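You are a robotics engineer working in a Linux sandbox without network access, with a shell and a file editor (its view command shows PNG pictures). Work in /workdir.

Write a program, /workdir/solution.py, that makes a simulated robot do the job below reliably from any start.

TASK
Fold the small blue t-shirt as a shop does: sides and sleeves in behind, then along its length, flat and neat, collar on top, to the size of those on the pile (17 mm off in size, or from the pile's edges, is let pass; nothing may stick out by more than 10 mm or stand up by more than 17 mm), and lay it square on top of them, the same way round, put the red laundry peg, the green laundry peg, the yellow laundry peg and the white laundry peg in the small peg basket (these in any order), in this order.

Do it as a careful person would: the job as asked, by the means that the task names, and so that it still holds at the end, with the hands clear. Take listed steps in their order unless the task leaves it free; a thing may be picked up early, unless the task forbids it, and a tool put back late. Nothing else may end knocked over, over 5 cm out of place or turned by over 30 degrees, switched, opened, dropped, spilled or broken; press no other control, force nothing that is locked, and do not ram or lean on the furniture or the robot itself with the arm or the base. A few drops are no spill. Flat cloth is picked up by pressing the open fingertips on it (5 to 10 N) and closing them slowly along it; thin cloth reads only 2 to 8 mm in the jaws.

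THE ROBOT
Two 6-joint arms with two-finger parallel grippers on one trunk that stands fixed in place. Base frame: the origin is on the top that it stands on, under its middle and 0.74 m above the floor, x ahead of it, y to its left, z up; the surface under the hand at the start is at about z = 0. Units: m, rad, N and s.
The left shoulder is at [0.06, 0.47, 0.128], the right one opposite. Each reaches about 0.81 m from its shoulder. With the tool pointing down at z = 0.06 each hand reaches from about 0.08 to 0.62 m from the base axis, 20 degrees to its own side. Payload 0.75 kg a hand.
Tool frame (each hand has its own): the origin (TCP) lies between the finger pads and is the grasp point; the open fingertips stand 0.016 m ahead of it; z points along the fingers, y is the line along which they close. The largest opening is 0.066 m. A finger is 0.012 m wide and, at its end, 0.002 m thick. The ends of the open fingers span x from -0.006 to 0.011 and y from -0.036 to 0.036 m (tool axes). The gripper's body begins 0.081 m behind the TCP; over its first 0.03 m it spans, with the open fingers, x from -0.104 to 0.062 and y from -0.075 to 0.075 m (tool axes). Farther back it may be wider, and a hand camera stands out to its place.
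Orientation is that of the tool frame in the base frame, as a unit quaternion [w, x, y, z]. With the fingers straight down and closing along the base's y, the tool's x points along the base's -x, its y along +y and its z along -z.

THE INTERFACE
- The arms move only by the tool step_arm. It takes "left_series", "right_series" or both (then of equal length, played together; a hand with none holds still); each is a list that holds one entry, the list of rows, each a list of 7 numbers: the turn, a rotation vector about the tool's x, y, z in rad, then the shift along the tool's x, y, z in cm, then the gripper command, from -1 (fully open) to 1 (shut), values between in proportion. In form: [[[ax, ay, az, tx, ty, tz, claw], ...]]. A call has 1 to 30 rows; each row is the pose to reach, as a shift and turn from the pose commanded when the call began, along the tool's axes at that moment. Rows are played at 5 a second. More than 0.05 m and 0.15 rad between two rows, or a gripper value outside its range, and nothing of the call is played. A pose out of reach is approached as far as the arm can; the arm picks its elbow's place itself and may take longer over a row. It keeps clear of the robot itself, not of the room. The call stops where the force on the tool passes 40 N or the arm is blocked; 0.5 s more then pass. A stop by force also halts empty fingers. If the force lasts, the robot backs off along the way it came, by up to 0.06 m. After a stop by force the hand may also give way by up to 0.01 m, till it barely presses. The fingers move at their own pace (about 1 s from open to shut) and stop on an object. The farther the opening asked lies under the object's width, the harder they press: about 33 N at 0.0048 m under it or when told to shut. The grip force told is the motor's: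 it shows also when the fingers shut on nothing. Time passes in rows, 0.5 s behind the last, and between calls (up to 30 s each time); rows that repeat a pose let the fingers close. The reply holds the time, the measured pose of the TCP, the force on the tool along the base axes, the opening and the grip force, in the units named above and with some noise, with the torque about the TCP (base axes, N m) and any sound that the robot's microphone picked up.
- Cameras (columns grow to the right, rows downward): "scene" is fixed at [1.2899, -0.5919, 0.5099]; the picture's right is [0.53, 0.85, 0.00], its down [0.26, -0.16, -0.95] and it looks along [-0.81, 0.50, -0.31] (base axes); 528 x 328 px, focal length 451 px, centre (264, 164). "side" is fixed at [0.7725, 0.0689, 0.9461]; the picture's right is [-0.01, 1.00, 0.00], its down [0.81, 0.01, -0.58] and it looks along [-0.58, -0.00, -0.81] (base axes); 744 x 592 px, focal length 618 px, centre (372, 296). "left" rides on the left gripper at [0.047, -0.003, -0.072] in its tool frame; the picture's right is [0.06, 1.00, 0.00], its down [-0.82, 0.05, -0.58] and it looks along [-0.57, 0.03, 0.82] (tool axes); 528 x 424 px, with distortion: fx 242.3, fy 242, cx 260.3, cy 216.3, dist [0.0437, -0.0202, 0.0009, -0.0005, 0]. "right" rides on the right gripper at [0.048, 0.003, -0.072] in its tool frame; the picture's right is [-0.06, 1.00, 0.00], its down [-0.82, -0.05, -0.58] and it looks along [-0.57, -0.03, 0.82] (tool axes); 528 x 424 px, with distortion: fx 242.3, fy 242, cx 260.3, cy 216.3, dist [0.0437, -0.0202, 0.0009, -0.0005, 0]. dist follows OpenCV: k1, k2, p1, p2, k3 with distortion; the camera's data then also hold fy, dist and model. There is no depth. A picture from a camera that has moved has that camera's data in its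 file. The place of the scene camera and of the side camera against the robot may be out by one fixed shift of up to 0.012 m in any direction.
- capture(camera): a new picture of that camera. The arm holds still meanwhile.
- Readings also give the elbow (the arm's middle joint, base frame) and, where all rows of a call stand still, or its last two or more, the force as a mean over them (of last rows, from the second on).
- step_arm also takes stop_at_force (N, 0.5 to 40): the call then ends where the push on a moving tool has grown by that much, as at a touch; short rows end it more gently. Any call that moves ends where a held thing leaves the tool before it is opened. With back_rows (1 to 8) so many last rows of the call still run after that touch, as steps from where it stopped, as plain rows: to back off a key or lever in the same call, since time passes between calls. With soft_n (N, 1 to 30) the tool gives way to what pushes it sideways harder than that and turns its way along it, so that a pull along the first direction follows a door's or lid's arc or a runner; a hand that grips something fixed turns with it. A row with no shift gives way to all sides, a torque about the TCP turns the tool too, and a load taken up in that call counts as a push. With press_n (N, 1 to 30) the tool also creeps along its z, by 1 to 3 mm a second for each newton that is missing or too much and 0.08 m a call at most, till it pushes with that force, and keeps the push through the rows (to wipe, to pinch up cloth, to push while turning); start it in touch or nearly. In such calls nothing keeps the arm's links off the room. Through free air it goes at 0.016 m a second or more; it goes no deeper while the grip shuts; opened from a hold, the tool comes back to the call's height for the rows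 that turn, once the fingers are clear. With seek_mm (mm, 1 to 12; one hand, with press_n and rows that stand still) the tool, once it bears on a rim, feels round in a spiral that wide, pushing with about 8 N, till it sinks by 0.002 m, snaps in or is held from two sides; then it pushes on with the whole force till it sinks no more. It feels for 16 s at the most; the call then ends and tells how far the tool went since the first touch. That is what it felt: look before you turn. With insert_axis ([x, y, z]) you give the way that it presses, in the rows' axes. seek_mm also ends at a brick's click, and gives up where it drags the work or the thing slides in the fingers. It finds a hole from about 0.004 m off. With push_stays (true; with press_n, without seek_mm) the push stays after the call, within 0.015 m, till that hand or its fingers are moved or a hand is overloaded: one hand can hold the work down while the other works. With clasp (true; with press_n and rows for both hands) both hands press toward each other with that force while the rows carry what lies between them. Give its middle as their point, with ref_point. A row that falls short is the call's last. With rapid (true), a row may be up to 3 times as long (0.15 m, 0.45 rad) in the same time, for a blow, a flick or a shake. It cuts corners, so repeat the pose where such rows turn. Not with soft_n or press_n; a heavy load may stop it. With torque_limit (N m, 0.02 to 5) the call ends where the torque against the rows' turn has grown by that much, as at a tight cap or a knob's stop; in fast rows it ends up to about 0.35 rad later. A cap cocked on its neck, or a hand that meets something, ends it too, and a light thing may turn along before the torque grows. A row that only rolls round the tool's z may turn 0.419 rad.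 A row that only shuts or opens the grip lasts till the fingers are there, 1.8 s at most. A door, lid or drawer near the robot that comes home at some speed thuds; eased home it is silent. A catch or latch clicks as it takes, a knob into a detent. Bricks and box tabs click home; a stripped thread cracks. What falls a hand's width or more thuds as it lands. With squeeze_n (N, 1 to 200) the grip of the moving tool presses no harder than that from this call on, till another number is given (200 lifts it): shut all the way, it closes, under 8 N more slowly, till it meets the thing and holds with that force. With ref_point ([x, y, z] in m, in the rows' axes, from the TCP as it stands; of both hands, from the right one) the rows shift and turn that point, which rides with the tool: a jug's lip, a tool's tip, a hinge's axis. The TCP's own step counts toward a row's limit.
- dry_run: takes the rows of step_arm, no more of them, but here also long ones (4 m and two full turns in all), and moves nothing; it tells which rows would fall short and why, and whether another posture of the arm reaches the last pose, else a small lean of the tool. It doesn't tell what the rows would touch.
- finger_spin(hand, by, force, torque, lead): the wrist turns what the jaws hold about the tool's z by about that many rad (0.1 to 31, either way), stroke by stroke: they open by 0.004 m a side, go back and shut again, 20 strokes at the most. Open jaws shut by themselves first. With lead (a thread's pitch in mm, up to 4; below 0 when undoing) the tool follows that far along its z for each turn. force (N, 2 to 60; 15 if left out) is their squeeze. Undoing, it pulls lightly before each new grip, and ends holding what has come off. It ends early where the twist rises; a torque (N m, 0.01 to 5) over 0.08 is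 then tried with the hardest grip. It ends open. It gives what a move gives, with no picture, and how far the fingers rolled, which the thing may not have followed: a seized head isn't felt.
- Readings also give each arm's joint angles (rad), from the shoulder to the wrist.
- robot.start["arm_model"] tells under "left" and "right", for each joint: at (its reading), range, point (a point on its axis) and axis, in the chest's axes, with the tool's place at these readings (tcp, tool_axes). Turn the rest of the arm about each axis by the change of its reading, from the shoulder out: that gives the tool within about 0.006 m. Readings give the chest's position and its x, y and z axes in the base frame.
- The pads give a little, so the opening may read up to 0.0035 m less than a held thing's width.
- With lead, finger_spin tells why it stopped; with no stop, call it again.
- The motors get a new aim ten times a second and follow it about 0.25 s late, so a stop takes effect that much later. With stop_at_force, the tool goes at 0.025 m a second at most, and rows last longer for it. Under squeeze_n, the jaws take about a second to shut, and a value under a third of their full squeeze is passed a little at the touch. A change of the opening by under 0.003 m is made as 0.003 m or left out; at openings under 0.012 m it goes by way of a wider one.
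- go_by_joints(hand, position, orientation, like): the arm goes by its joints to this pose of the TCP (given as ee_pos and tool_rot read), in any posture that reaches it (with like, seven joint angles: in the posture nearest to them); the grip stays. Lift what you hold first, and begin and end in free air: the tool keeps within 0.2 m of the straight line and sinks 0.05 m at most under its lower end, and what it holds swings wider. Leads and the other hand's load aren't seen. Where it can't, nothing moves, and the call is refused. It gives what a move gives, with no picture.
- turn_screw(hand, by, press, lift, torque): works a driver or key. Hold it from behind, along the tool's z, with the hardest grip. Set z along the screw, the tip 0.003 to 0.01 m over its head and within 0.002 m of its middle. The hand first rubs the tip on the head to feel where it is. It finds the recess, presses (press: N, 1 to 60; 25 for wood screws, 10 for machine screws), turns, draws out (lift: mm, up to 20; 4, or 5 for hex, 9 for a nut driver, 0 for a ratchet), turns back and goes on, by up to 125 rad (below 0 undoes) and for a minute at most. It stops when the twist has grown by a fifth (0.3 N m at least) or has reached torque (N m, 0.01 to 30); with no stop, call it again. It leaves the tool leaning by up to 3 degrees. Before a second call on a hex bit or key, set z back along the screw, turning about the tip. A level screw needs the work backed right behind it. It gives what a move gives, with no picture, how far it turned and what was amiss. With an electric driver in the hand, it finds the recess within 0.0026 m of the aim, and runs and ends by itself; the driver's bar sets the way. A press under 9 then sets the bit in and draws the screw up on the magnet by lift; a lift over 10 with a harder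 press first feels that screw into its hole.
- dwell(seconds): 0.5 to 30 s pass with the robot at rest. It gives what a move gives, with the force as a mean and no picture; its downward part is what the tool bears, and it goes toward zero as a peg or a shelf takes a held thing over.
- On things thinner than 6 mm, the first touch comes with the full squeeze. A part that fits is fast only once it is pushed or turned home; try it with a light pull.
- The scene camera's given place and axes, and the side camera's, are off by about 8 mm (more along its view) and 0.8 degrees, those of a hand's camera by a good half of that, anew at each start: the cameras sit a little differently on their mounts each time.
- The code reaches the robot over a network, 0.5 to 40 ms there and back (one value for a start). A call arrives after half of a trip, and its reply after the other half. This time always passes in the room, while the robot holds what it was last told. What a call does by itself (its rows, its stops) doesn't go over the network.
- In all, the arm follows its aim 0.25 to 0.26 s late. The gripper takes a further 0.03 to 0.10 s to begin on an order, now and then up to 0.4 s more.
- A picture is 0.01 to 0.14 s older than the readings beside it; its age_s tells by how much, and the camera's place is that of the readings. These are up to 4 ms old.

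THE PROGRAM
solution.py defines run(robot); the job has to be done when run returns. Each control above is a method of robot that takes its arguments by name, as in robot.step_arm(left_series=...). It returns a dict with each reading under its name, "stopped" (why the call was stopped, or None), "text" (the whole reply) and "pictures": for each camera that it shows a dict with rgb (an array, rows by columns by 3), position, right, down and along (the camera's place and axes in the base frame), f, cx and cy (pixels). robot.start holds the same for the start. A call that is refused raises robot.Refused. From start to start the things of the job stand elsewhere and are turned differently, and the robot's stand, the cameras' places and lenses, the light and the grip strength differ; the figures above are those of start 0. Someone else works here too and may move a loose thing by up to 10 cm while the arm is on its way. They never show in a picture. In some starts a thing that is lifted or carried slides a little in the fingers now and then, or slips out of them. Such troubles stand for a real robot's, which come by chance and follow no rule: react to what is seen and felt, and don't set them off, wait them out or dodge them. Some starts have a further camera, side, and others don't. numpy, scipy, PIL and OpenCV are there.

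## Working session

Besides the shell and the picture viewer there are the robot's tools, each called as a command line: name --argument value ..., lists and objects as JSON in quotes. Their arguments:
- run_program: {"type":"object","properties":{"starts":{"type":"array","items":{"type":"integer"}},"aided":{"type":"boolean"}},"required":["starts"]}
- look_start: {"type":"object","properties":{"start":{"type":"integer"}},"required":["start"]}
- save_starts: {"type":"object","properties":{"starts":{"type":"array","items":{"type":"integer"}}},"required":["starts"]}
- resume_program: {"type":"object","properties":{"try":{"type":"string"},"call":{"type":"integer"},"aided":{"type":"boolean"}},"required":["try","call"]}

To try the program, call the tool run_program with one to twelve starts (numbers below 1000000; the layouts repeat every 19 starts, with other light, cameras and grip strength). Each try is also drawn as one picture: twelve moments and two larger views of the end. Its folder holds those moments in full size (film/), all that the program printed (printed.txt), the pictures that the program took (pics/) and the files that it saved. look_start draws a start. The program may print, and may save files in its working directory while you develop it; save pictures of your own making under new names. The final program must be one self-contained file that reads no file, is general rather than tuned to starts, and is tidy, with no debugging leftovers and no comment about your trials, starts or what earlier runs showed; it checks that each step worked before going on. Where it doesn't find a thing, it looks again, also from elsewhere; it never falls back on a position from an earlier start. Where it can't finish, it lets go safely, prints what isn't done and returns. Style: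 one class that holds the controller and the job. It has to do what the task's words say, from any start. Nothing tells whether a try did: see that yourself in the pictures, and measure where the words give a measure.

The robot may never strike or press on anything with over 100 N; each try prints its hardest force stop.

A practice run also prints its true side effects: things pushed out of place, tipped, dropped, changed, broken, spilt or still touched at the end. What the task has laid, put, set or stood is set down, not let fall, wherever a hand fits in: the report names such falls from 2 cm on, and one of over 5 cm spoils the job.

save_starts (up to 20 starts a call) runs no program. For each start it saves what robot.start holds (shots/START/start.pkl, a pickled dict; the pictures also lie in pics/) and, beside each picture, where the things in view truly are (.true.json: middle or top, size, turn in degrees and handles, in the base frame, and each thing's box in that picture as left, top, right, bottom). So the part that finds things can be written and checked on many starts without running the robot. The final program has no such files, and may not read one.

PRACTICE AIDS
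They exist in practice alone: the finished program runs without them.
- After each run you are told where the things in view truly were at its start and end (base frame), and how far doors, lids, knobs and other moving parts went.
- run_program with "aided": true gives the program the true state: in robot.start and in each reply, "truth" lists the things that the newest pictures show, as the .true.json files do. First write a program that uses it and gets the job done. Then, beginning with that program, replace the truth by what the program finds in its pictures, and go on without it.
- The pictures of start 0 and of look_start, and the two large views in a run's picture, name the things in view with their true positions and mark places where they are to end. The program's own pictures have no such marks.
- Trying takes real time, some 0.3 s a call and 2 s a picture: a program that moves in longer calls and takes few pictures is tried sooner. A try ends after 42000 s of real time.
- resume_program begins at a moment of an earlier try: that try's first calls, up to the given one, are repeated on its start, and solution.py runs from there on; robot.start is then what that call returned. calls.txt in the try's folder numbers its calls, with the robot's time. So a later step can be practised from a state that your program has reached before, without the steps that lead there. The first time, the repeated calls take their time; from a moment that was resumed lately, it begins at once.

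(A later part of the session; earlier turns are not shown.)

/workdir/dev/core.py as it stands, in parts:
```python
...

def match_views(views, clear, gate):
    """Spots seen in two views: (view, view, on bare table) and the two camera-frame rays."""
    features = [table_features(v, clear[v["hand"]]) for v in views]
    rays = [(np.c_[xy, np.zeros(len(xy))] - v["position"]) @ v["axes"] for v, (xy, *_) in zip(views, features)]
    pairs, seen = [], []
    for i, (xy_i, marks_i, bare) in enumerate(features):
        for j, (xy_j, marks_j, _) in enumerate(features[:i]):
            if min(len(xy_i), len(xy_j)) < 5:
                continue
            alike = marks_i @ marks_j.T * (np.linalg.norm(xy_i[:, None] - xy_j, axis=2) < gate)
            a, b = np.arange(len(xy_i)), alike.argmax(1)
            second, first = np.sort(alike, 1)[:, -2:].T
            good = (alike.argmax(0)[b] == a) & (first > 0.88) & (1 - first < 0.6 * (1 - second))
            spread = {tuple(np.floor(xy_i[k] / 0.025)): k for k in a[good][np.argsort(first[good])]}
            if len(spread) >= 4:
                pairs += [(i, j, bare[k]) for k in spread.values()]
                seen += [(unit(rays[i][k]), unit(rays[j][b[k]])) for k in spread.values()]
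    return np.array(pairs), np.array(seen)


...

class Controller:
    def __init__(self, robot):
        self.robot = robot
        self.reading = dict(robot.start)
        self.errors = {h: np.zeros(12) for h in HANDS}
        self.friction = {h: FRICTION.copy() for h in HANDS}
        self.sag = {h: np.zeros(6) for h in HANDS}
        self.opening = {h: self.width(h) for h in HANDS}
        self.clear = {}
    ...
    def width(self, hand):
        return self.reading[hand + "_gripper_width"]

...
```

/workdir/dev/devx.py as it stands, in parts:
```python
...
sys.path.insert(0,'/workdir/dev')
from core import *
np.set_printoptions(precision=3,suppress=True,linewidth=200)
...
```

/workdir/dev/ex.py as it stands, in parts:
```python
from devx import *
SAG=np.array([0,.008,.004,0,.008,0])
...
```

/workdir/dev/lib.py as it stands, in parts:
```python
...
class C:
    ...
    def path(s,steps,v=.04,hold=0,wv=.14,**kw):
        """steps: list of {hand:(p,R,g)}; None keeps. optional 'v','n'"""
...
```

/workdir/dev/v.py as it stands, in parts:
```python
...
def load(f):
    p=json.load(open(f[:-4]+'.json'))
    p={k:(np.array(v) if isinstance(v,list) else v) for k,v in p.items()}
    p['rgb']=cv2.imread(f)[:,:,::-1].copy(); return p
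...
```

```bash
cd /workdir; cp dev/core.py dev/core_old.py; sed -i 's/from core import/from core_old import/' dev/devx.py; cp dev/devx.py dev/devx_old.py; sed -i 's/from devx import/from devx_old import/' dev/ex.py
python - <<'E'
import pickle
s=pickle.load(open('/workdir/shots/0/start.pkl','rb'))
for j in s['arm_model']['left']['joints'] if 'joints' in s['arm_model']['left'] else s['arm_model']['left'].items(): print(j)
E
mkdir -p dev/parts; cat > dev/parts/a_geo.py <<'E'
"""Fold the blue t-shirt, lay it on the pile, then put the pegs in the basket."""

import cv2
import numpy as np
from scipy import ndimage
from scipy.spatial.transform import Rotation as Rot

# The robot. Hand positions are those of the fingertips; angles are in degrees, joints in radians.
LEFT, RIGHT = "left", "right"
HANDS = (LEFT, RIGHT)
SIDE = {LEFT: 1, RIGHT: -1}
SHOULDER = {h: np.array([0.06, 0.47 * SIDE[h], 0.128]) for h in HANDS}
FINGERTIP = 0.016
UPPER_ARM, FOREARM, HAND_LENGTH = 0.306, 0.300, 0.1997 + FINGERTIP
FRICTION = np.array([0.004, 0.015, 0.008, 0.003, 0.004, 0.006])  # how far each joint trails
FULL_OPENING = 0.066
MAST_RADIUS, BASE_RADIUS = 0.03, 0.115
HAND_BALLS = np.array([[0, 0.055, -0.11, 0.026], [0, -0.055, -0.11, 0.026], [-0.075, 0, -0.115, 0.034],
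                       [0.045, 0, -0.10, 0.02], [0, 0, -0.12, 0.04], [0, 0, -0.17, 0.04], [0, 0, -0.216, 0.04]])
UP = np.array([0.0, 0.0, 1.0])
DOWN = Rot.from_matrix(np.diag([-1.0, 1.0, -1.0]))
OVERLOOK = (0.27, 0.20, 0.44, 158, 44)

# The top view of the table: rows run along x, columns along y.
CELL = 0.0015
MAP_X = np.arange(-0.20, 0.68, CELL)
MAP_Y = np.arange(-0.66, 0.78, CELL)
WOOD = np.array([150.0, 110.0, 75.0])  # every picture is balanced so that the table has this colour

# The things. The shirt is measured along it from the hem (s) and across it from its middle (t).
HALF_SHIRT = np.array([(0, 0.158), (0.26, 0.158), (0.25, 0.18), (0.335, 0.232), (0.39, 0.15), (0.436, 0.05)])
SHIRT = np.vstack([HALF_SHIRT, [(0.428, 0)], HALF_SHIRT[::-1] * (1, -1)])
SHIRT_LENGTH = 0.436
PILE_LENGTH, PILE_WIDTH, PILE_TOP = 0.229, 0.189, 0.042
FOLD_LINE = PILE_WIDTH / 2
PEG_LENGTH, PEG_WIDTH = 0.076, 0.016
PEG_COLOURS = {"red": (1.15, -0.1), "green": (-0.45, -0.55), "yellow": (0.25, -1.4), "white": (0.1, -0.08)}
BASKET_RADIUS, BASKET_TOP = 0.093, 0.05


class Hitch(Exception):
    """A step has not worked; it may when tried again."""


# ---------------------------------------------------------------- geometry

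def unit(v):
    return np.asarray(v, float) / max(np.linalg.norm(v), 1e-9)


def heading(v):
    return np.degrees(np.arctan2(v[1], v[0]))


def direction(degrees):
    return np.stack([np.cos(np.radians(degrees)), np.sin(np.radians(degrees))], -1)


def wrap(degrees, period=360):
    return (degrees + period / 2) % period - period / 2


def across(a, b):
    return a[0] * b[1] - a[1] * b[0]


def at(xy, z):
    return np.array([xy[0], xy[1], z], float)


def frame_of(origin, angle, mirror=1):
    """A frame on the table: its rows are the two axes and the origin."""
    return np.array([direction(angle), mirror * direction(angle + 90), origin])


def on(frame, s, t):
    return np.multiply.outer(s, frame[0]) + np.multiply.outer(t, frame[1]) + frame[2]


def local(frame, xy):
    return (xy - frame[2]) @ frame[:2].T


def bearing(hand, p):
    """Heading of a point as seen from the hand's shoulder."""
    return heading(np.asarray(p[:2]) - SHOULDER[hand][:2])


def tool(yaw, lean=(0, 0)):
    """Fingers down and closing across `yaw`, then pointed aside by the vector `lean`."""
    tilt = np.asarray(lean, float) @ [[0, -1, 0], [1, 0, 0]]
    return Rot.from_rotvec(tilt, degrees=True) * Rot.from_rotvec(np.multiply.outer(yaw, UP), degrees=True) * DOWN


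def attitude(rot):
    """The yaw and the lean that `tool` makes this rotation from."""
    z = rot.apply(UP)
    lean = np.degrees(np.arccos(np.clip(-z[2], -1, 1))) * unit(z[:2])
    return (tool(0, lean).inv() * rot).as_rotvec(degrees=True)[2] * -1, lean


def stance_of(hand, p, rot):
    """Roll, outward lean and sideways lean against the arm's own plane."""
    own, (yaw, lean) = bearing(hand, p), attitude(rot)
    return np.array([wrap(yaw - own), *local(frame_of((0, 0), own), lean)])


def from_stance(hand, p, stance):
    own = bearing(hand, p)
    return tool(own + stance[0], on(frame_of((0, 0), own), stance[1], stance[2]))


def joints_of(hand, p, rot):
    """The six joint angles of one or many poses, and the wrist's distance from the shoulder."""
    w = p - HAND_LENGTH * rot.apply(UP) - SHOULDER[hand]
    span = np.linalg.norm(w, axis=-1)
    d = np.clip(span, 0.05, UPPER_ARM + FOREARM - 1e-4)
    waist, rise = np.arctan2(w[..., 1], w[..., 0]), np.arctan2(w[..., 2], np.hypot(w[..., 0], w[..., 1]))
    upper = rise + np.arccos((d * d + UPPER_ARM ** 2 - FOREARM ** 2) / (2 * d * UPPER_ARM))
    fore = rise - np.arccos((d * d + FOREARM ** 2 - UPPER_ARM ** 2) / (2 * d * FOREARM))
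    m = (Rot.from_euler("ZY", np.stack([waist, -fore], -1)).inv() * rot * Rot.from_euler("y", -np.pi / 2)).as_matrix()
    twist, roll = np.arctan2(m[..., 1, 0], -m[..., 2, 0]), np.arctan2(m[..., 0, 1], m[..., 0, 2])
    return np.stack([waist, upper, fore - upper, twist, np.arccos(np.clip(m[..., 0, 0], -1, 1)), roll], -1), span


def pose_of(hand, q):
    """The pose for one or many sets of joint angles."""
    waist, upper, elbow, twist, pitch, roll = np.asarray(q).T
    fore = upper + elbow
    r = UPPER_ARM * np.cos(upper) + FOREARM * np.cos(fore)
    z = UPPER_ARM * np.sin(upper) + FOREARM * np.sin(fore)
    rot = (Rot.from_euler("ZY", np.stack([waist, -fore], -1))
           * Rot.from_euler("XYX", np.stack([twist, pitch, roll], -1)) * Rot.from_euler("y", np.pi / 2))
    wrist = SHOULDER[hand] + np.stack([r * np.cos(waist), r * np.sin(waist), z], -1)
    return wrist + HAND_LENGTH * rot.apply(UP), rot


def offset_pose(hand, p, rot, offsets):
    """The pose that results when the joints are turned on by small offsets."""
    q = joints_of(hand, p, rot)[0]
    moved, turned = pose_of(hand, q + offsets)
    return p + moved - pose_of(hand, q)[0], turned


def balls_of(p, rot):
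    """Centres of the balls that stand for the hand's bulk."""
    return p + np.einsum("...ij,bj->...bi", rot.as_matrix(), HAND_BALLS[:, :3])


def strain(hand, p, rots):
    """By about how many metres poses exceed the arm's reach or come too near mast and table."""
    q, span = joints_of(hand, p, rots)
    balls, radii = balls_of(p, rots), HAND_BALLS[:, 3]
    wrist, shoulder = balls[..., -1, :2], SHOULDER[hand][:2]
    share = np.clip(-(wrist - shoulder) @ shoulder / ((wrist - shoulder) ** 2).sum(-1), 0, 1)
    excess = [span - 0.575, 0.2 - span, 0.1 * (0.3 - q[..., 4]), 0.1 * (q[..., 4] - 2.05),
              0.1 * (abs(q[..., 3]) - 1.6), 0.1 * (abs(q[..., 5]) - 2.5), 0.1 * (q[..., 1] - 2.2),
              (radii + MAST_RADIUS + 0.015 - np.hypot(balls[..., 0], balls[..., 1])).max(-1),
              0.045 + MAST_RADIUS - np.linalg.norm(shoulder + share[..., None] * (wrist - shoulder), axis=-1),
              (radii + 0.002 - balls[..., 2]).max(-1)]
    return np.maximum(excess, 0).sum(0)


def easy_pose(hand, p, yaw=None, lean=(0, 0)):
    """The pose at p nearest to the wanted yaw and lean that the arm can take."""
    p, own = np.asarray(p, float), bearing(hand, p)
    yaw = own + (0 if yaw is None else np.clip(wrap(yaw - own), -135, 135))
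    if not strain(hand, p, tool(yaw, lean)):
        return p, tool(yaw, lean)
    turn, size, way = (a.ravel() for a in np.meshgrid([0, -20, 20, -45, 45], np.arange(0, 91, 5), np.arange(0, 360, 20)))
    rots = tool(yaw + turn, lean + size[:, None] * direction(own + way))
    return p, rots[int(np.argmin(size + 1.2 * abs(turn) + 5000 * strain(hand, p, rots)))]


def level_pose(hand, spot, yaw, leeway, lean=0):
    """A pose that sets both fingertips level on a spot of the table, turned by no more than
    `leeway` from `yaw` and leaned about the closing line; None if the arm has none."""
    turn, tilt = (a.ravel() for a in np.meshgrid(np.linspace(-leeway, leeway, 13), np.arange(-30, 51, 4)))
    rots = tool(yaw + turn, tilt[:, None] * direction(yaw + turn))
    excess = strain(hand, at(spot, 0.008), rots)
    best = int(np.argmin(abs(tilt - lean) + abs(turn) + 1e5 * excess))
    return None if excess[best] else (touching(spot, rots[best]), rots[best])


def touching(spot, rot, z=0.0):
    """The hand's position when the fingertips' lowest edge lies on a spot."""
    edge = rot.apply([1, 0, 0])
    return at(spot, z) - edge * np.clip(0.0025 - 0.06 * edge[2], -0.006, 0.011)


def claw(opening):
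    return float(np.clip(1 - 2 * opening / FULL_OPENING, -1, 1))


E
cat > dev/parts/b_vis.py <<'E'
# ------------------------------------------------------------------ cameras

def project(view, points):
    """Pixel coordinates of points; those behind or far beside the camera land outside."""
    c = (points - view["position"].astype(np.float32)) @ view["axes"].astype(np.float32)
    x, y = (c[..., i] / np.maximum(c[..., 2], 1e-3) for i in (0, 1))
    k1, k2, p1, p2, k3 = map(float, view["dist"])
    r2 = np.minimum(x * x + y * y, 2.5)
    gain = 1 + r2 * (k1 + r2 * (k2 + r2 * k3))
    u = x * gain + 2 * p1 * x * y + p2 * (r2 + 2 * x * x)
    v = y * gain + p1 * (r2 + 2 * y * y) + 2 * p2 * x * y
    return np.stack([view["cx"] - 0.5 + view["f"] * u, view["cy"] - 0.5 + view["fy"] * v], -1).astype(np.float32)


def grid(xs, ys, z):
    x, y = np.meshgrid(xs.astype(np.float32), ys.astype(np.float32), indexing="ij")
    return np.stack([x, y, np.full_like(x, z)], -1)


def top_view(view, z=0.0, xs=MAP_X, ys=MAP_Y):
    """A picture laid on the plane at height z, and the cells of it that the fingers leave clear."""
    uv = project(view, grid(xs, ys, z))
    return cv2.remap(view["rgb"], uv, None, cv2.INTER_LINEAR), cv2.remap(view["clear"], uv, None, cv2.INTER_LINEAR) > 250


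def mosaic(views, z):
    """One top view from many, each cell from the views that are nearest to it."""
    points, total, weight = grid(MAP_X, MAP_Y, z), 0.0, 1e-12
    for view in views:
        picture, seen = top_view(view, z)
        ray = view["position"].astype(np.float32) - points
        w = seen * (0.4 * ray[..., 2] / (ray ** 2).sum(-1)) ** 6
        total, weight = total + w[..., None] * picture, weight + w
    return np.where(weight[..., None] > 1e-9, total / weight[..., None], WOOD).astype(np.uint8)


def place_of(rows, cols):
    """Table coordinates of cells of the top view."""
    return np.stack([MAP_X[0] + CELL * np.asarray(rows), MAP_Y[0] + CELL * np.asarray(cols)], -1)


def points_of(mask):
    return place_of(*np.nonzero(mask))


def value_at(image, xy):
    cells = (np.asarray(xy) - (MAP_X[0], MAP_Y[0])) / CELL
    return ndimage.map_coordinates(image, np.moveaxis(cells, -1, 0), order=1, mode="nearest")


def disc(radius):
    n = 2 * max(int(round(radius / CELL)), 1) + 1
    return cv2.getStructuringElement(cv2.MORPH_ELLIPSE, (n, n))


def grown(mask, radius):
    """A mask widened by a radius, or narrowed by a negative one."""
    return (cv2.dilate if radius > 0 else cv2.erode)(mask.astype(np.uint8), disc(abs(radius))) > 0


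def largest(mask):
    count, labels, stats, _ = cv2.connectedComponentsWithStats(mask.astype(np.uint8))
    return labels == 1 + np.argmax(stats[1:, cv2.CC_STAT_AREA]) if count > 1 else mask


def near(xy, radius):
    return (MAP_X[:, None] - xy[0]) ** 2 + (MAP_Y - xy[1]) ** 2 < radius ** 2


# ------------------------------------------------------------------- colour

def chroma(rgb, blur=0.0):
    """Red and blue against green, as logarithms; the light's strength drops out of them."""
    rgb = np.asarray(rgb, np.float32)
    light = np.log((cv2.GaussianBlur(rgb, (0, 0), blur) if blur else rgb) + 3)
    return light[..., [0, 2]] - light[..., 1:2]


def is_wood(rgb):
    return (np.linalg.norm(chroma(rgb, 1.5) - chroma(WOOD), axis=-1) < 0.13) & (rgb[..., 0] > 35)


def is_blue(rgb):
    red, blue = rgb[..., 0].astype(np.float32), rgb[..., 2].astype(np.float32)
    blueness = cv2.GaussianBlur((blue - red) / (blue + red + 25), (0, 0), 1.0)
    return (blueness > 0.04) & grown(grown(blueness > 0.2, -0.003), 0.008)


def is_yellow(rgb):
    red, blue = np.moveaxis(chroma(rgb, 1.0), -1, 0)
    return grown(grown((blue < -0.85) & (red < 0.5) & (rgb[..., 0] > 110), -0.012), 0.012)


def table_pixels(view):
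    picture, seen = top_view(view, 0, np.arange(0.08, 0.46, 0.006), np.arange(-0.5, 0.6, 0.006))
    return picture[seen].astype(np.float32)


def colour_cast(views):
    """The gains that give the table, the commonest colour in one camera's views, its own colour."""
    pixels = np.vstack([table_pixels(view) for view in views])
    tints = chroma(pixels)
    common = np.median(tints, 0)
    for radius in (0.3, 0.2, 0.1, 0.1):
        close = np.linalg.norm(tints - common, axis=1) < radius
        common = np.median(tints[close], 0)
    return WOOD / np.median(pixels[close], 0)


def balanced(view, gains):
    """The view with colour cast and exposure evened out."""
    pixels = table_pixels(view) * gains
    wood = pixels[np.linalg.norm(chroma(pixels) - chroma(WOOD), axis=1) < 0.12]
    exposure = WOOD[1] / np.median(wood[:, 1]) if len(wood) > 100 else 1
    return dict(view, rgb=np.clip(view["rgb"] * gains * exposure, 0, 255).astype(np.uint8))


def clear_of_fingers(views):
    """The part of a hand camera's picture that the open fingers do not hide."""
    light = np.percentile([view["rgb"].max(2) for view in views], 70, axis=0)
    fingers = cv2.morphologyEx((light < 0.62 * np.percentile(light, 75)).astype(np.uint8), cv2.MORPH_OPEN, np.ones((3, 3)))
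    return 255 * (cv2.dilate(fingers, np.ones((9, 9))) == 0).astype(np.uint8)


# -------------------------------------------------------------- calibration

def table_features(view):
    """Keypoints of a view's top view: where they seem to lie, their descriptors,
    and whether they are on bare table."""
    picture, seen = top_view(view)
    bare = grown(is_wood(picture), -0.012)
    grey = cv2.cvtColor(picture, cv2.COLOR_RGB2GRAY)
    sift = cv2.SIFT_create(contrastThreshold=0.008, edgeThreshold=12)
    found = {(round(k.pt[0]), round(k.pt[1])): k for k in sift.detect(grey, grown(seen, -0.009).astype(np.uint8)) if k.size > 2.5}
    best = sorted(found.values(), key=lambda k: -k.response)[:900]
    keys, marks = sift.compute(grey, [cv2.KeyPoint(*k.pt, k.size, 0, k.response, k.octave) for k in best])
    if marks is None:
        return np.zeros((0, 2)), np.zeros((0, 128)), np.zeros(0, bool)
    cols, rows = np.array([k.pt for k in keys]).T - 0.25
    marks = np.sqrt(marks / np.maximum(marks.sum(1, keepdims=True), 1))
    return place_of(rows, cols), marks, bare[rows.astype(int), cols.astype(int)]


E
python - <<'E'
s=open('/workdir/dev/core_old.py').read()
t=s[s.index('def match_views'):s.index('class Controller')]
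t=t.replace('def match_views(views, clear, gate)','def match_views(views, gate)').replace('table_features(v, clear[v["hand"]])','table_features(v)')
open('/workdir/dev/parts/b_vis.py','a').write(t)
E
cat >> /workdir/dev/parts/b_vis.py <<'E'
# ----------------------------------------------------------- finding things

def silhouette(views, z, test, region):
    """The largest patch in a region that passes a colour test in every view that sees it."""
    mask, known = region.copy(), False
    for view in views:
        picture, seen = top_view(view, z)
        mask &= ndimage.binary_fill_holes(test(picture) & seen) | ~seen
        known = known | seen
    return ndimage.binary_fill_holes(largest(grown(grown(mask & known, 0.004), -0.004)))


def area(mask):
    return mask.sum() * CELL ** 2


def narrowed(low, high):
    """The shirt's outline with what lies beyond two lines along it folded in."""
    corners = np.vstack([SHIRT, SHIRT[:1]])
    edge = np.vstack([np.linspace(a, b, 2 + int(np.linalg.norm(b - a) / 0.002))[:-1] for a, b in zip(corners, corners[1:])])
    kept = edge[(edge[:, 1] >= low) & (edge[:, 1] <= high)]
    corners = np.vstack([kept, kept[:1]])
    along = np.r_[0, np.cumsum(np.linalg.norm(np.diff(corners, axis=0), axis=1))]
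    return np.stack([np.interp(np.arange(0, along[-1], 0.008), along, corners[:, i]) for i in (0, 1)], 1)


def fit_outline(mask, outline, front_edge, mirrors=(1,)):
    """The frame in which most of an outline lies on a mask's edge, and how far each of its
    points misses that edge (NaN beyond the table, where cloth hangs down)."""
    step, half, middle = 3 * CELL, 66, np.array([SHIRT_LENGTH / 2, 0])
    coarse = cv2.blur(np.where(MAP_X[:, None] > front_edge, 0.5, mask).astype(np.float32), (3, 3))[::3, ::3]
    found = []
    for mirror in mirrors:
        for angle in range(0, 360, 5):
            shape = np.zeros((2 * half + 1, 2 * half + 1), np.float32)
            corners = on(frame_of((0, 0), angle, mirror), *(outline - middle).T) / step + half
            cv2.fillPoly(shape, [np.round(16 * corners[:, ::-1]).astype(np.int32)], 1, shift=4)
            inner, outer = shape - cv2.erode(shape, disc(3 * CELL)), cv2.dilate(shape, disc(3 * CELL)) - shape
            kernel = inner / inner.sum() - outer / outer.sum() + 0.3 * shape / shape.sum()
            _, score, _, (col, row) = cv2.minMaxLoc(cv2.filter2D(coarse, -1, kernel, borderType=cv2.BORDER_CONSTANT))
            found.append((score, *place_of(3 * row, 3 * col), angle, mirror))
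    *pose, mirror = max(found)[1:]
    distance = CELL * (ndimage.distance_transform_edt(~mask) - ndimage.distance_transform_edt(mask))

    def misses(pose):
        return value_at(distance, on(frame_of(pose[:2], pose[2], mirror), *(outline - middle).T))

    pose = np.array(pose)
    on_table = on(frame_of(pose[:2], pose[2], mirror), *(outline - middle).T)[:, 0] < front_edge - 0.005
    for scale in (0.012, 0.008, 0.005, 0.004, 0.004, 0.004):
        miss = misses(pose)
        slope = np.stack([(misses(pose + d) - misses(pose - d)) / (2 * d.sum()) for d in np.diag([0.002, 0.002, 0.5])], 1)
        weight = on_table / (1 + (miss / scale) ** 2)
        pose -= np.linalg.lstsq(slope * weight[:, None], miss * weight, rcond=None)[0]
    frame = frame_of(pose[:2], pose[2], mirror)
    frame[2] = on(frame, *-middle)
    return frame, np.where(on_table, misses(pose), np.nan)


def agreement(misses, part=True, tolerance=0.009):
    """The share of a part of a fitted outline that lies on the cloth's edge."""
    chosen = misses[part & ~np.isnan(misses)]
    return float(np.mean(abs(chosen) < tolerance)) if len(chosen) else 0.0


def edge_toward(points, start, way, band=0.004):
    """Where the cloth ends on the line from a point along a direction."""
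    s, t = local(frame_of(start, heading(way)), points).T
    if not (abs(t) < band).any():
        raise Hitch("the cloth is not where it was expected")
    return start + unit(way) * s[abs(t) < band].max()


def tip_toward(points, way):
    """The cloth's farthest tip in a direction, and the way it points."""
    tip = points[np.argsort(points @ way)[-12:]].mean(0)
    return tip, unit(tip - points[np.linalg.norm(points - tip, axis=1) < 0.045].mean(0))


def box_of(points, angle, leeway=45):
    """The tightest rectangle round points that heads about along an angle:
    a frame at its middle, and its length and width."""
    def limits(turn):
        return np.percentile(local(frame_of((0, 0), turn), points[::3]), [1, 99], axis=0)

    angle = min(angle + np.arange(-leeway, leeway + 0.1, 0.5), key=lambda turn: np.prod(np.diff(limits(turn), axis=0)))
    frame = frame_of((0, 0), angle)
    low, high = np.percentile(local(frame, points), [0.05, 99.95], axis=0)
    return frame_of(on(frame, *(low + high) / 2), angle), high - low + CELL


def print_on(views, mask, z):
    """The places inside a mask that show the red and orange of a shirt's print."""
    picture = mosaic(views, z)
    return points_of((chroma(picture, 1.0)[..., 0] > 0.2) & (picture[..., 0] > 120) & ~is_wood(picture) & grown(mask, -0.008))


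def find_peg(picture, colour, region):
    """Middle and heading of the bar of a peg's colour that stands out best in a region, or None."""
    tint, own = chroma(picture, 0.7) - chroma(WOOD), np.array(PEG_COLOURS[colour]) - chroma(WOOD)
    share = tint @ own / (own @ own)
    alike = np.clip(2 * share - 0.4, 0, 1) * (np.linalg.norm(tint - share[..., None] * own, axis=-1) < 0.06 + 0.3 * share * np.linalg.norm(own))
    alike *= picture.max(-1) > (135 if colour == "white" else 50)
    coarse, best = cv2.blur(alike.astype(np.float32), (2, 2))[::2, ::2], (0.22, None)
    offsets = 2 * CELL * np.stack(np.mgrid[-20:21, -20:21], -1)
    for angle in range(0, 180, 10):
        s, t = np.moveaxis(abs(local(frame_of((0, 0), angle), offsets)), -1, 0)
        bar = (s < PEG_LENGTH / 2) & (t < PEG_WIDTH / 2)
        around = (s < PEG_LENGTH / 2 + 0.018) & (t < 0.03) & ((s > PEG_LENGTH / 2 + 0.006) | (t > 0.015))
        score = cv2.filter2D(coarse, -1, (bar / bar.sum() - 2.5 * around / around.sum()).astype(np.float32))
        _, top, _, (col, row) = cv2.minMaxLoc(score * region[::2, ::2])
        if top > best[0]:
            best = top, frame_of(place_of(2 * row, 2 * col), angle)
    if best[1] is None:
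        return None
    points = points_of(alike > 0.4)
    points = points[(abs(local(best[1], points)) < (PEG_LENGTH / 2 + 0.012, 0.017)).all(1)]
    axis = np.linalg.eigh(np.cov(points.T))[1][:, 1]
    along = (points - points.mean(0)) @ axis
    return points.mean(0) + axis * np.percentile(along, [1, 99]).mean(), heading(axis)


def find_basket(picture, region):
    """The middle of the wicker basket's rim in a top view at the rim's height, or None."""
    red, blue = np.moveaxis(chroma(picture, 1.5) - chroma(WOOD), -1, 0)
    wicker = np.clip(-blue / 0.2, 0, 1) * (abs(red) < 0.2) * ~grown(is_yellow(picture) & (picture[..., 0] > 190), 0.01)
    radius = np.hypot(*np.mgrid[-28:29, -28:29]) * 3 * CELL
    inner, outer = (radius > 0.06) & (radius < BASKET_RADIUS), (radius > BASKET_RADIUS + 0.005) & (radius < 0.12)
    score = cv2.filter2D(wicker[::3, ::3].astype(np.float32), -1, inner / inner.sum() - outer / outer.sum())
    _, top, _, (col, row) = cv2.minMaxLoc(score * region[::3, ::3])
    if top < 0.4:
        return None
    middle, rays, radii = place_of(3 * row, 3 * col), direction(np.arange(0, 360, 5)), np.arange(0.07, 0.116, 0.001)
    for _ in range(2):
        profile = value_at(wicker, middle + radii[:, None, None] * rays)
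        rim = radii[np.argmin(ndimage.gaussian_filter1d(profile, 2, axis=0, order=1), 0)]
        good = abs(rim - np.median(rim)) < 0.01
        middle = middle + np.linalg.lstsq(np.c_[rays, np.ones(len(rays))][good], rim[good], rcond=None)[0][:2]
    return middle


E
cat dev/parts/a_geo.py dev/parts/b_vis.py > dev/core.py; python - <<'E'
import sys; sys.path.insert(0,'/workdir/dev')
from core import *
import core_old as O
rng=np.random.default_rng(0)
for k in range(5):
    yaw=rng.uniform(-170,170); l=rng.uniform(-40,40,2); r=tool(yaw,l); r0=O.tool(yaw,np.linalg.norm(l),heading(l)); p=np.array([.3,.1,.1])
    print((r*r0.inv()).magnitude().round(6),np.round(attitude(r)[0]-yaw,5),np.round(attitude(r)[1]-l,5),np.round(joints_of(LEFT,p,r)[0]-O.joints_of(LEFT,p,r)[0],4),np.round(stance_of(LEFT,p,r)-O.stance_of(LEFT,p,r),4),(from_stance(LEFT,p,stance_of(LEFT,p,r))*r.inv()).magnitude().round(6))
import time;t=time.time(); p,r=easy_pose(LEFT,[.3,-.2,.05]); print(time.time()-t,attitude(r))
E
```

```text
('at', [0.00297, -0.0672, 0.0, 1.72875, -0.00087, 1.49086, 0.00175])
('range', [[-3.05433, 3.05433], [-1.81514, 1.22173], [0.0, 0.0], [0.03491, 3.10669], [-3.05433, 3.05433], [-1.8326, 2.19911], [-3.05433, 3.05433]])
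('point', [[0.06, 0.47, -0.048], [0.06, 0.47, 0.0], [0.06, 0.47, 0.0], [0.0993, 0.4699, 0.3034], [0.2985, 0.4693, 0.2852], [0.3981, 0.469, 0.2761], [0.3969, 0.4691, 0.1714]])
('axis', [[0.0, 0.0, -1.0], [0.0029, 1.0, 0.0], [0.0, 0.0, 0.0], [0.0029, 1.0, 0.0], [-0.9959, 0.0029, 0.0908], [0.003, 1.0, 0.0009], [0.011, -0.001, 0.9999]])
('slides', [False, False, False, False, False, False, False])
('tcp', [0.3959, 0.4692, 0.0764])
('tool_axes', [[-0.9999, 0.0004, 0.0102], [0.0004, 1.0, 0.001], [-0.0102, 0.001, -0.9999]])Traceback (most recent call last):
  File "<stdin>", line 7, in <module>
AttributeError: 'float' object has no attribute 'round'
```

```bash
cd /workdir; ls; ls dev dev/parts; wc -l dev/*.py dev/parts/*
```

```text
dev
pics
runs
shots
solution.py
start0
dev:
__pycache__
a.png
b.png
ba.py
ba_005_start0.pkl
ba_005_start19.pkl
ba_005_start3.pkl
ba_005_start38.pkl
ba_005_start6.pkl
core.py
core_old.py
devx.py
devx_old.py
ex.py
lib.py
mont.py
parts
t1.py
t2.py
t3.py
t4.py
t5.py
v.py
w.py

dev/parts:
a_geo.py
b_vis.py
    90 dev/ba.py
   537 dev/core.py
   477 dev/core_old.py
    43 dev/devx.py
    43 dev/devx_old.py
    48 dev/ex.py
   163 dev/lib.py
    10 dev/mont.py
    13 dev/t1.py
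    36 dev/t2.py
    19 dev/t3.py
    19 dev/t4.py
    15 dev/t5.py
    27 dev/v.py
    24 dev/w.py
   194 dev/parts/a_geo.py
   343 dev/parts/b_vis.py
  2101 total
```

```bash
cd /workdir; cat dev/parts/a_geo.py
```

```text
"""Fold the blue t-shirt, lay it on the pile, then put the pegs in the basket."""

import cv2
import numpy as np
from scipy import ndimage
from scipy.spatial.transform import Rotation as Rot

# The robot. Hand positions are those of the fingertips; angles are in degrees, joints in radians.
LEFT, RIGHT = "left", "right"
HANDS = (LEFT, RIGHT)
SIDE = {LEFT: 1, RIGHT: -1}
SHOULDER = {h: np.array([0.06, 0.47 * SIDE[h], 0.128]) for h in HANDS}
FINGERTIP = 0.016
UPPER_ARM, FOREARM, HAND_LENGTH = 0.306, 0.300, 0.1997 + FINGERTIP
FRICTION = np.array([0.004, 0.015, 0.008, 0.003, 0.004, 0.006])  # how far each joint trails
FULL_OPENING = 0.066
MAST_RADIUS, BASE_RADIUS = 0.03, 0.115
HAND_BALLS = np.array([[0, 0.055, -0.11, 0.026], [0, -0.055, -0.11, 0.026], [-0.075, 0, -0.115, 0.034],
                       [0.045, 0, -0.10, 0.02], [0, 0, -0.12, 0.04], [0, 0, -0.17, 0.04], [0, 0, -0.216, 0.04]])
UP = np.array([0.0, 0.0, 1.0])
DOWN = Rot.from_matrix(np.diag([-1.0, 1.0, -1.0]))
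OVERLOOK = (0.27, 0.20, 0.44, 158, 44)

# The top view of the table: rows run along x, columns along y.
CELL = 0.0015
MAP_X = np.arange(-0.20, 0.68, CELL)
MAP_Y = np.arange(-0.66, 0.78, CELL)
WOOD = np.array([150.0, 110.0, 75.0])  # every picture is balanced so that the table has this colour

# The things. The shirt is measured along it from the hem (s) and across it from its middle (t).
HALF_SHIRT = np.array([(0, 0.158), (0.26, 0.158), (0.25, 0.18), (0.335, 0.232), (0.39, 0.15), (0.436, 0.05)])
SHIRT = np.vstack([HALF_SHIRT, [(0.428, 0)], HALF_SHIRT[::-1] * (1, -1)])
SHIRT_LENGTH = 0.436
PILE_LENGTH, PILE_WIDTH, PILE_TOP = 0.229, 0.189, 0.042
FOLD_LINE = PILE_WIDTH / 2
PEG_LENGTH, PEG_WIDTH = 0.076, 0.016
PEG_COLOURS = {"red": (1.15, -0.1), "green": (-0.45, -0.55), "yellow": (0.25, -1.4), "white": (0.1, -0.08)}
BASKET_RADIUS, BASKET_TOP = 0.093, 0.05


class Hitch(Exception):
    """A step has not worked; it may when tried again."""


# ---------------------------------------------------------------- geometry

def unit(v):
    return np.asarray(v, float) / max(np.linalg.norm(v), 1e-9)


def heading(v):
    return np.degrees(np.arctan2(v[1], v[0]))


def direction(degrees):
    return np.stack([np.cos(np.radians(degrees)), np.sin(np.radians(degrees))], -1)


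def wrap(degrees, period=360):
    return (degrees + period / 2) % period - period / 2


def across(a, b):
    return a[0] * b[1] - a[1] * b[0]


def at(xy, z):
    return np.array([xy[0], xy[1], z], float)


def frame_of(origin, angle, mirror=1):
    """A frame on the table: its rows are the two axes and the origin."""
    return np.array([direction(angle), mirror * direction(angle + 90), origin])


def on(frame, s, t):
    return np.multiply.outer(s, frame[0]) + np.multiply.outer(t, frame[1]) + frame[2]


def local(frame, xy):
    return (xy - frame[2]) @ frame[:2].T


def bearing(hand, p):
    """Heading of a point as seen from the hand's shoulder."""
    return heading(np.asarray(p[:2]) - SHOULDER[hand][:2])


def tool(yaw, lean=(0, 0)):
    """Fingers down and closing across `yaw`, then pointed aside by the vector `lean`."""
    tilt = np.asarray(lean, float) @ [[0, -1, 0], [1, 0, 0]]
    return Rot.from_rotvec(tilt, degrees=True) * Rot.from_rotvec(np.multiply.outer(yaw, UP), degrees=True) * DOWN


def attitude(rot):
    """The yaw and the lean that `tool` makes this rotation from."""
    z = rot.apply(UP)
    lean = np.degrees(np.arccos(np.clip(-z[2], -1, 1))) * unit(z[:2])
    return (tool(0, lean).inv() * rot).as_rotvec(degrees=True)[2] * -1, lean


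def stance_of(hand, p, rot):
    """Roll, outward lean and sideways lean against the arm's own plane."""
    own, (yaw, lean) = bearing(hand, p), attitude(rot)
    return np.array([wrap(yaw - own), *local(frame_of((0, 0), own), lean)])


def from_stance(hand, p, stance):
    own = bearing(hand, p)
    return tool(own + stance[0], on(frame_of((0, 0), own), stance[1], stance[2]))


def joints_of(hand, p, rot):
    """The six joint angles of one or many poses, and the wrist's distance from the shoulder."""
    w = p - HAND_LENGTH * rot.apply(UP) - SHOULDER[hand]
    span = np.linalg.norm(w, axis=-1)
    d = np.clip(span, 0.05, UPPER_ARM + FOREARM - 1e-4)
    waist, rise = np.arctan2(w[..., 1], w[..., 0]), np.arctan2(w[..., 2], np.hypot(w[..., 0], w[..., 1]))
    upper = rise + np.arccos((d * d + UPPER_ARM ** 2 - FOREARM ** 2) / (2 * d * UPPER_ARM))
    fore = rise - np.arccos((d * d + FOREARM ** 2 - UPPER_ARM ** 2) / (2 * d * FOREARM))
    m = (Rot.from_euler("ZY", np.stack([waist, -fore], -1)).inv() * rot * Rot.from_euler("y", -np.pi / 2)).as_matrix()
    twist, roll = np.arctan2(m[..., 1, 0], -m[..., 2, 0]), np.arctan2(m[..., 0, 1], m[..., 0, 2])
    return np.stack([waist, upper, fore - upper, twist, np.arccos(np.clip(m[..., 0, 0], -1, 1)), roll], -1), span


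def pose_of(hand, q):
    """The pose for one or many sets of joint angles."""
    waist, upper, elbow, twist, pitch, roll = np.asarray(q).T
    fore = upper + elbow
    r = UPPER_ARM * np.cos(upper) + FOREARM * np.cos(fore)
    z = UPPER_ARM * np.sin(upper) + FOREARM * np.sin(fore)
    rot = (Rot.from_euler("ZY", np.stack([waist, -fore], -1))
           * Rot.from_euler("XYX", np.stack([twist, pitch, roll], -1)) * Rot.from_euler("y", np.pi / 2))
    wrist = SHOULDER[hand] + np.stack([r * np.cos(waist), r * np.sin(waist), z], -1)
    return wrist + HAND_LENGTH * rot.apply(UP), rot


def offset_pose(hand, p, rot, offsets):
    """The pose that results when the joints are turned on by small offsets."""
    q = joints_of(hand, p, rot)[0]
    moved, turned = pose_of(hand, q + offsets)
    return p + moved - pose_of(hand, q)[0], turned


def balls_of(p, rot):
    """Centres of the balls that stand for the hand's bulk."""
    return p + np.einsum("...ij,bj->...bi", rot.as_matrix(), HAND_BALLS[:, :3])


def strain(hand, p, rots):
    """By about how many metres poses exceed the arm's reach or come too near mast and table."""
    q, span = joints_of(hand, p, rots)
    balls, radii = balls_of(p, rots), HAND_BALLS[:, 3]
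    wrist, shoulder = balls[..., -1, :2], SHOULDER[hand][:2]
    share = np.clip(-(wrist - shoulder) @ shoulder / ((wrist - shoulder) ** 2).sum(-1), 0, 1)
    excess = [span - 0.575, 0.2 - span, 0.1 * (0.3 - q[..., 4]), 0.1 * (q[..., 4] - 2.05),
              0.1 * (abs(q[..., 3]) - 1.6), 0.1 * (abs(q[..., 5]) - 2.5), 0.1 * (q[..., 1] - 2.2),
              (radii + MAST_RADIUS + 0.015 - np.hypot(balls[..., 0], balls[..., 1])).max(-1),
              0.045 + MAST_RADIUS - np.linalg.norm(shoulder + share[..., None] * (wrist - shoulder), axis=-1),
              (radii + 0.002 - balls[..., 2]).max(-1)]
    return np.maximum(excess, 0).sum(0)


def easy_pose(hand, p, yaw=None, lean=(0, 0)):
    """The pose at p nearest to the wanted yaw and lean that the arm can take."""
    p, own = np.asarray(p, float), bearing(hand, p)
    yaw = own + (0 if yaw is None else np.clip(wrap(yaw - own), -135, 135))
    if not strain(hand, p, tool(yaw, lean)):
        return p, tool(yaw, lean)
    turn, size, way = (a.ravel() for a in np.meshgrid([0, -20, 20, -45, 45], np.arange(0, 91, 5), np.arange(0, 360, 20)))
    rots = tool(yaw + turn, lean + size[:, None] * direction(own + way))
    return p, rots[int(np.argmin(size + 1.2 * abs(turn) + 5000 * strain(hand, p, rots)))]


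def level_pose(hand, spot, yaw, leeway, lean=0):
    """A pose that sets both fingertips level on a spot of the table, turned by no more than
    `leeway` from `yaw` and leaned about the closing line; None if the arm has none."""
    turn, tilt = (a.ravel() for a in np.meshgrid(np.linspace(-leeway, leeway, 13), np.arange(-30, 51, 4)))
    rots = tool(yaw + turn, tilt[:, None] * direction(yaw + turn))
    excess = strain(hand, at(spot, 0.008), rots)
    best = int(np.argmin(abs(tilt - lean) + abs(turn) + 1e5 * excess))
    return None if excess[best] else (touching(spot, rots[best]), rots[best])


def touching(spot, rot, z=0.0):
    """The hand's position when the fingertips' lowest edge lies on a spot."""
    edge = rot.apply([1, 0, 0])
    return at(spot, z) - edge * np.clip(0.0025 - 0.06 * edge[2], -0.006, 0.011)


def claw(opening):
    return float(np.clip(1 - 2 * opening / FULL_OPENING, -1, 1))
```

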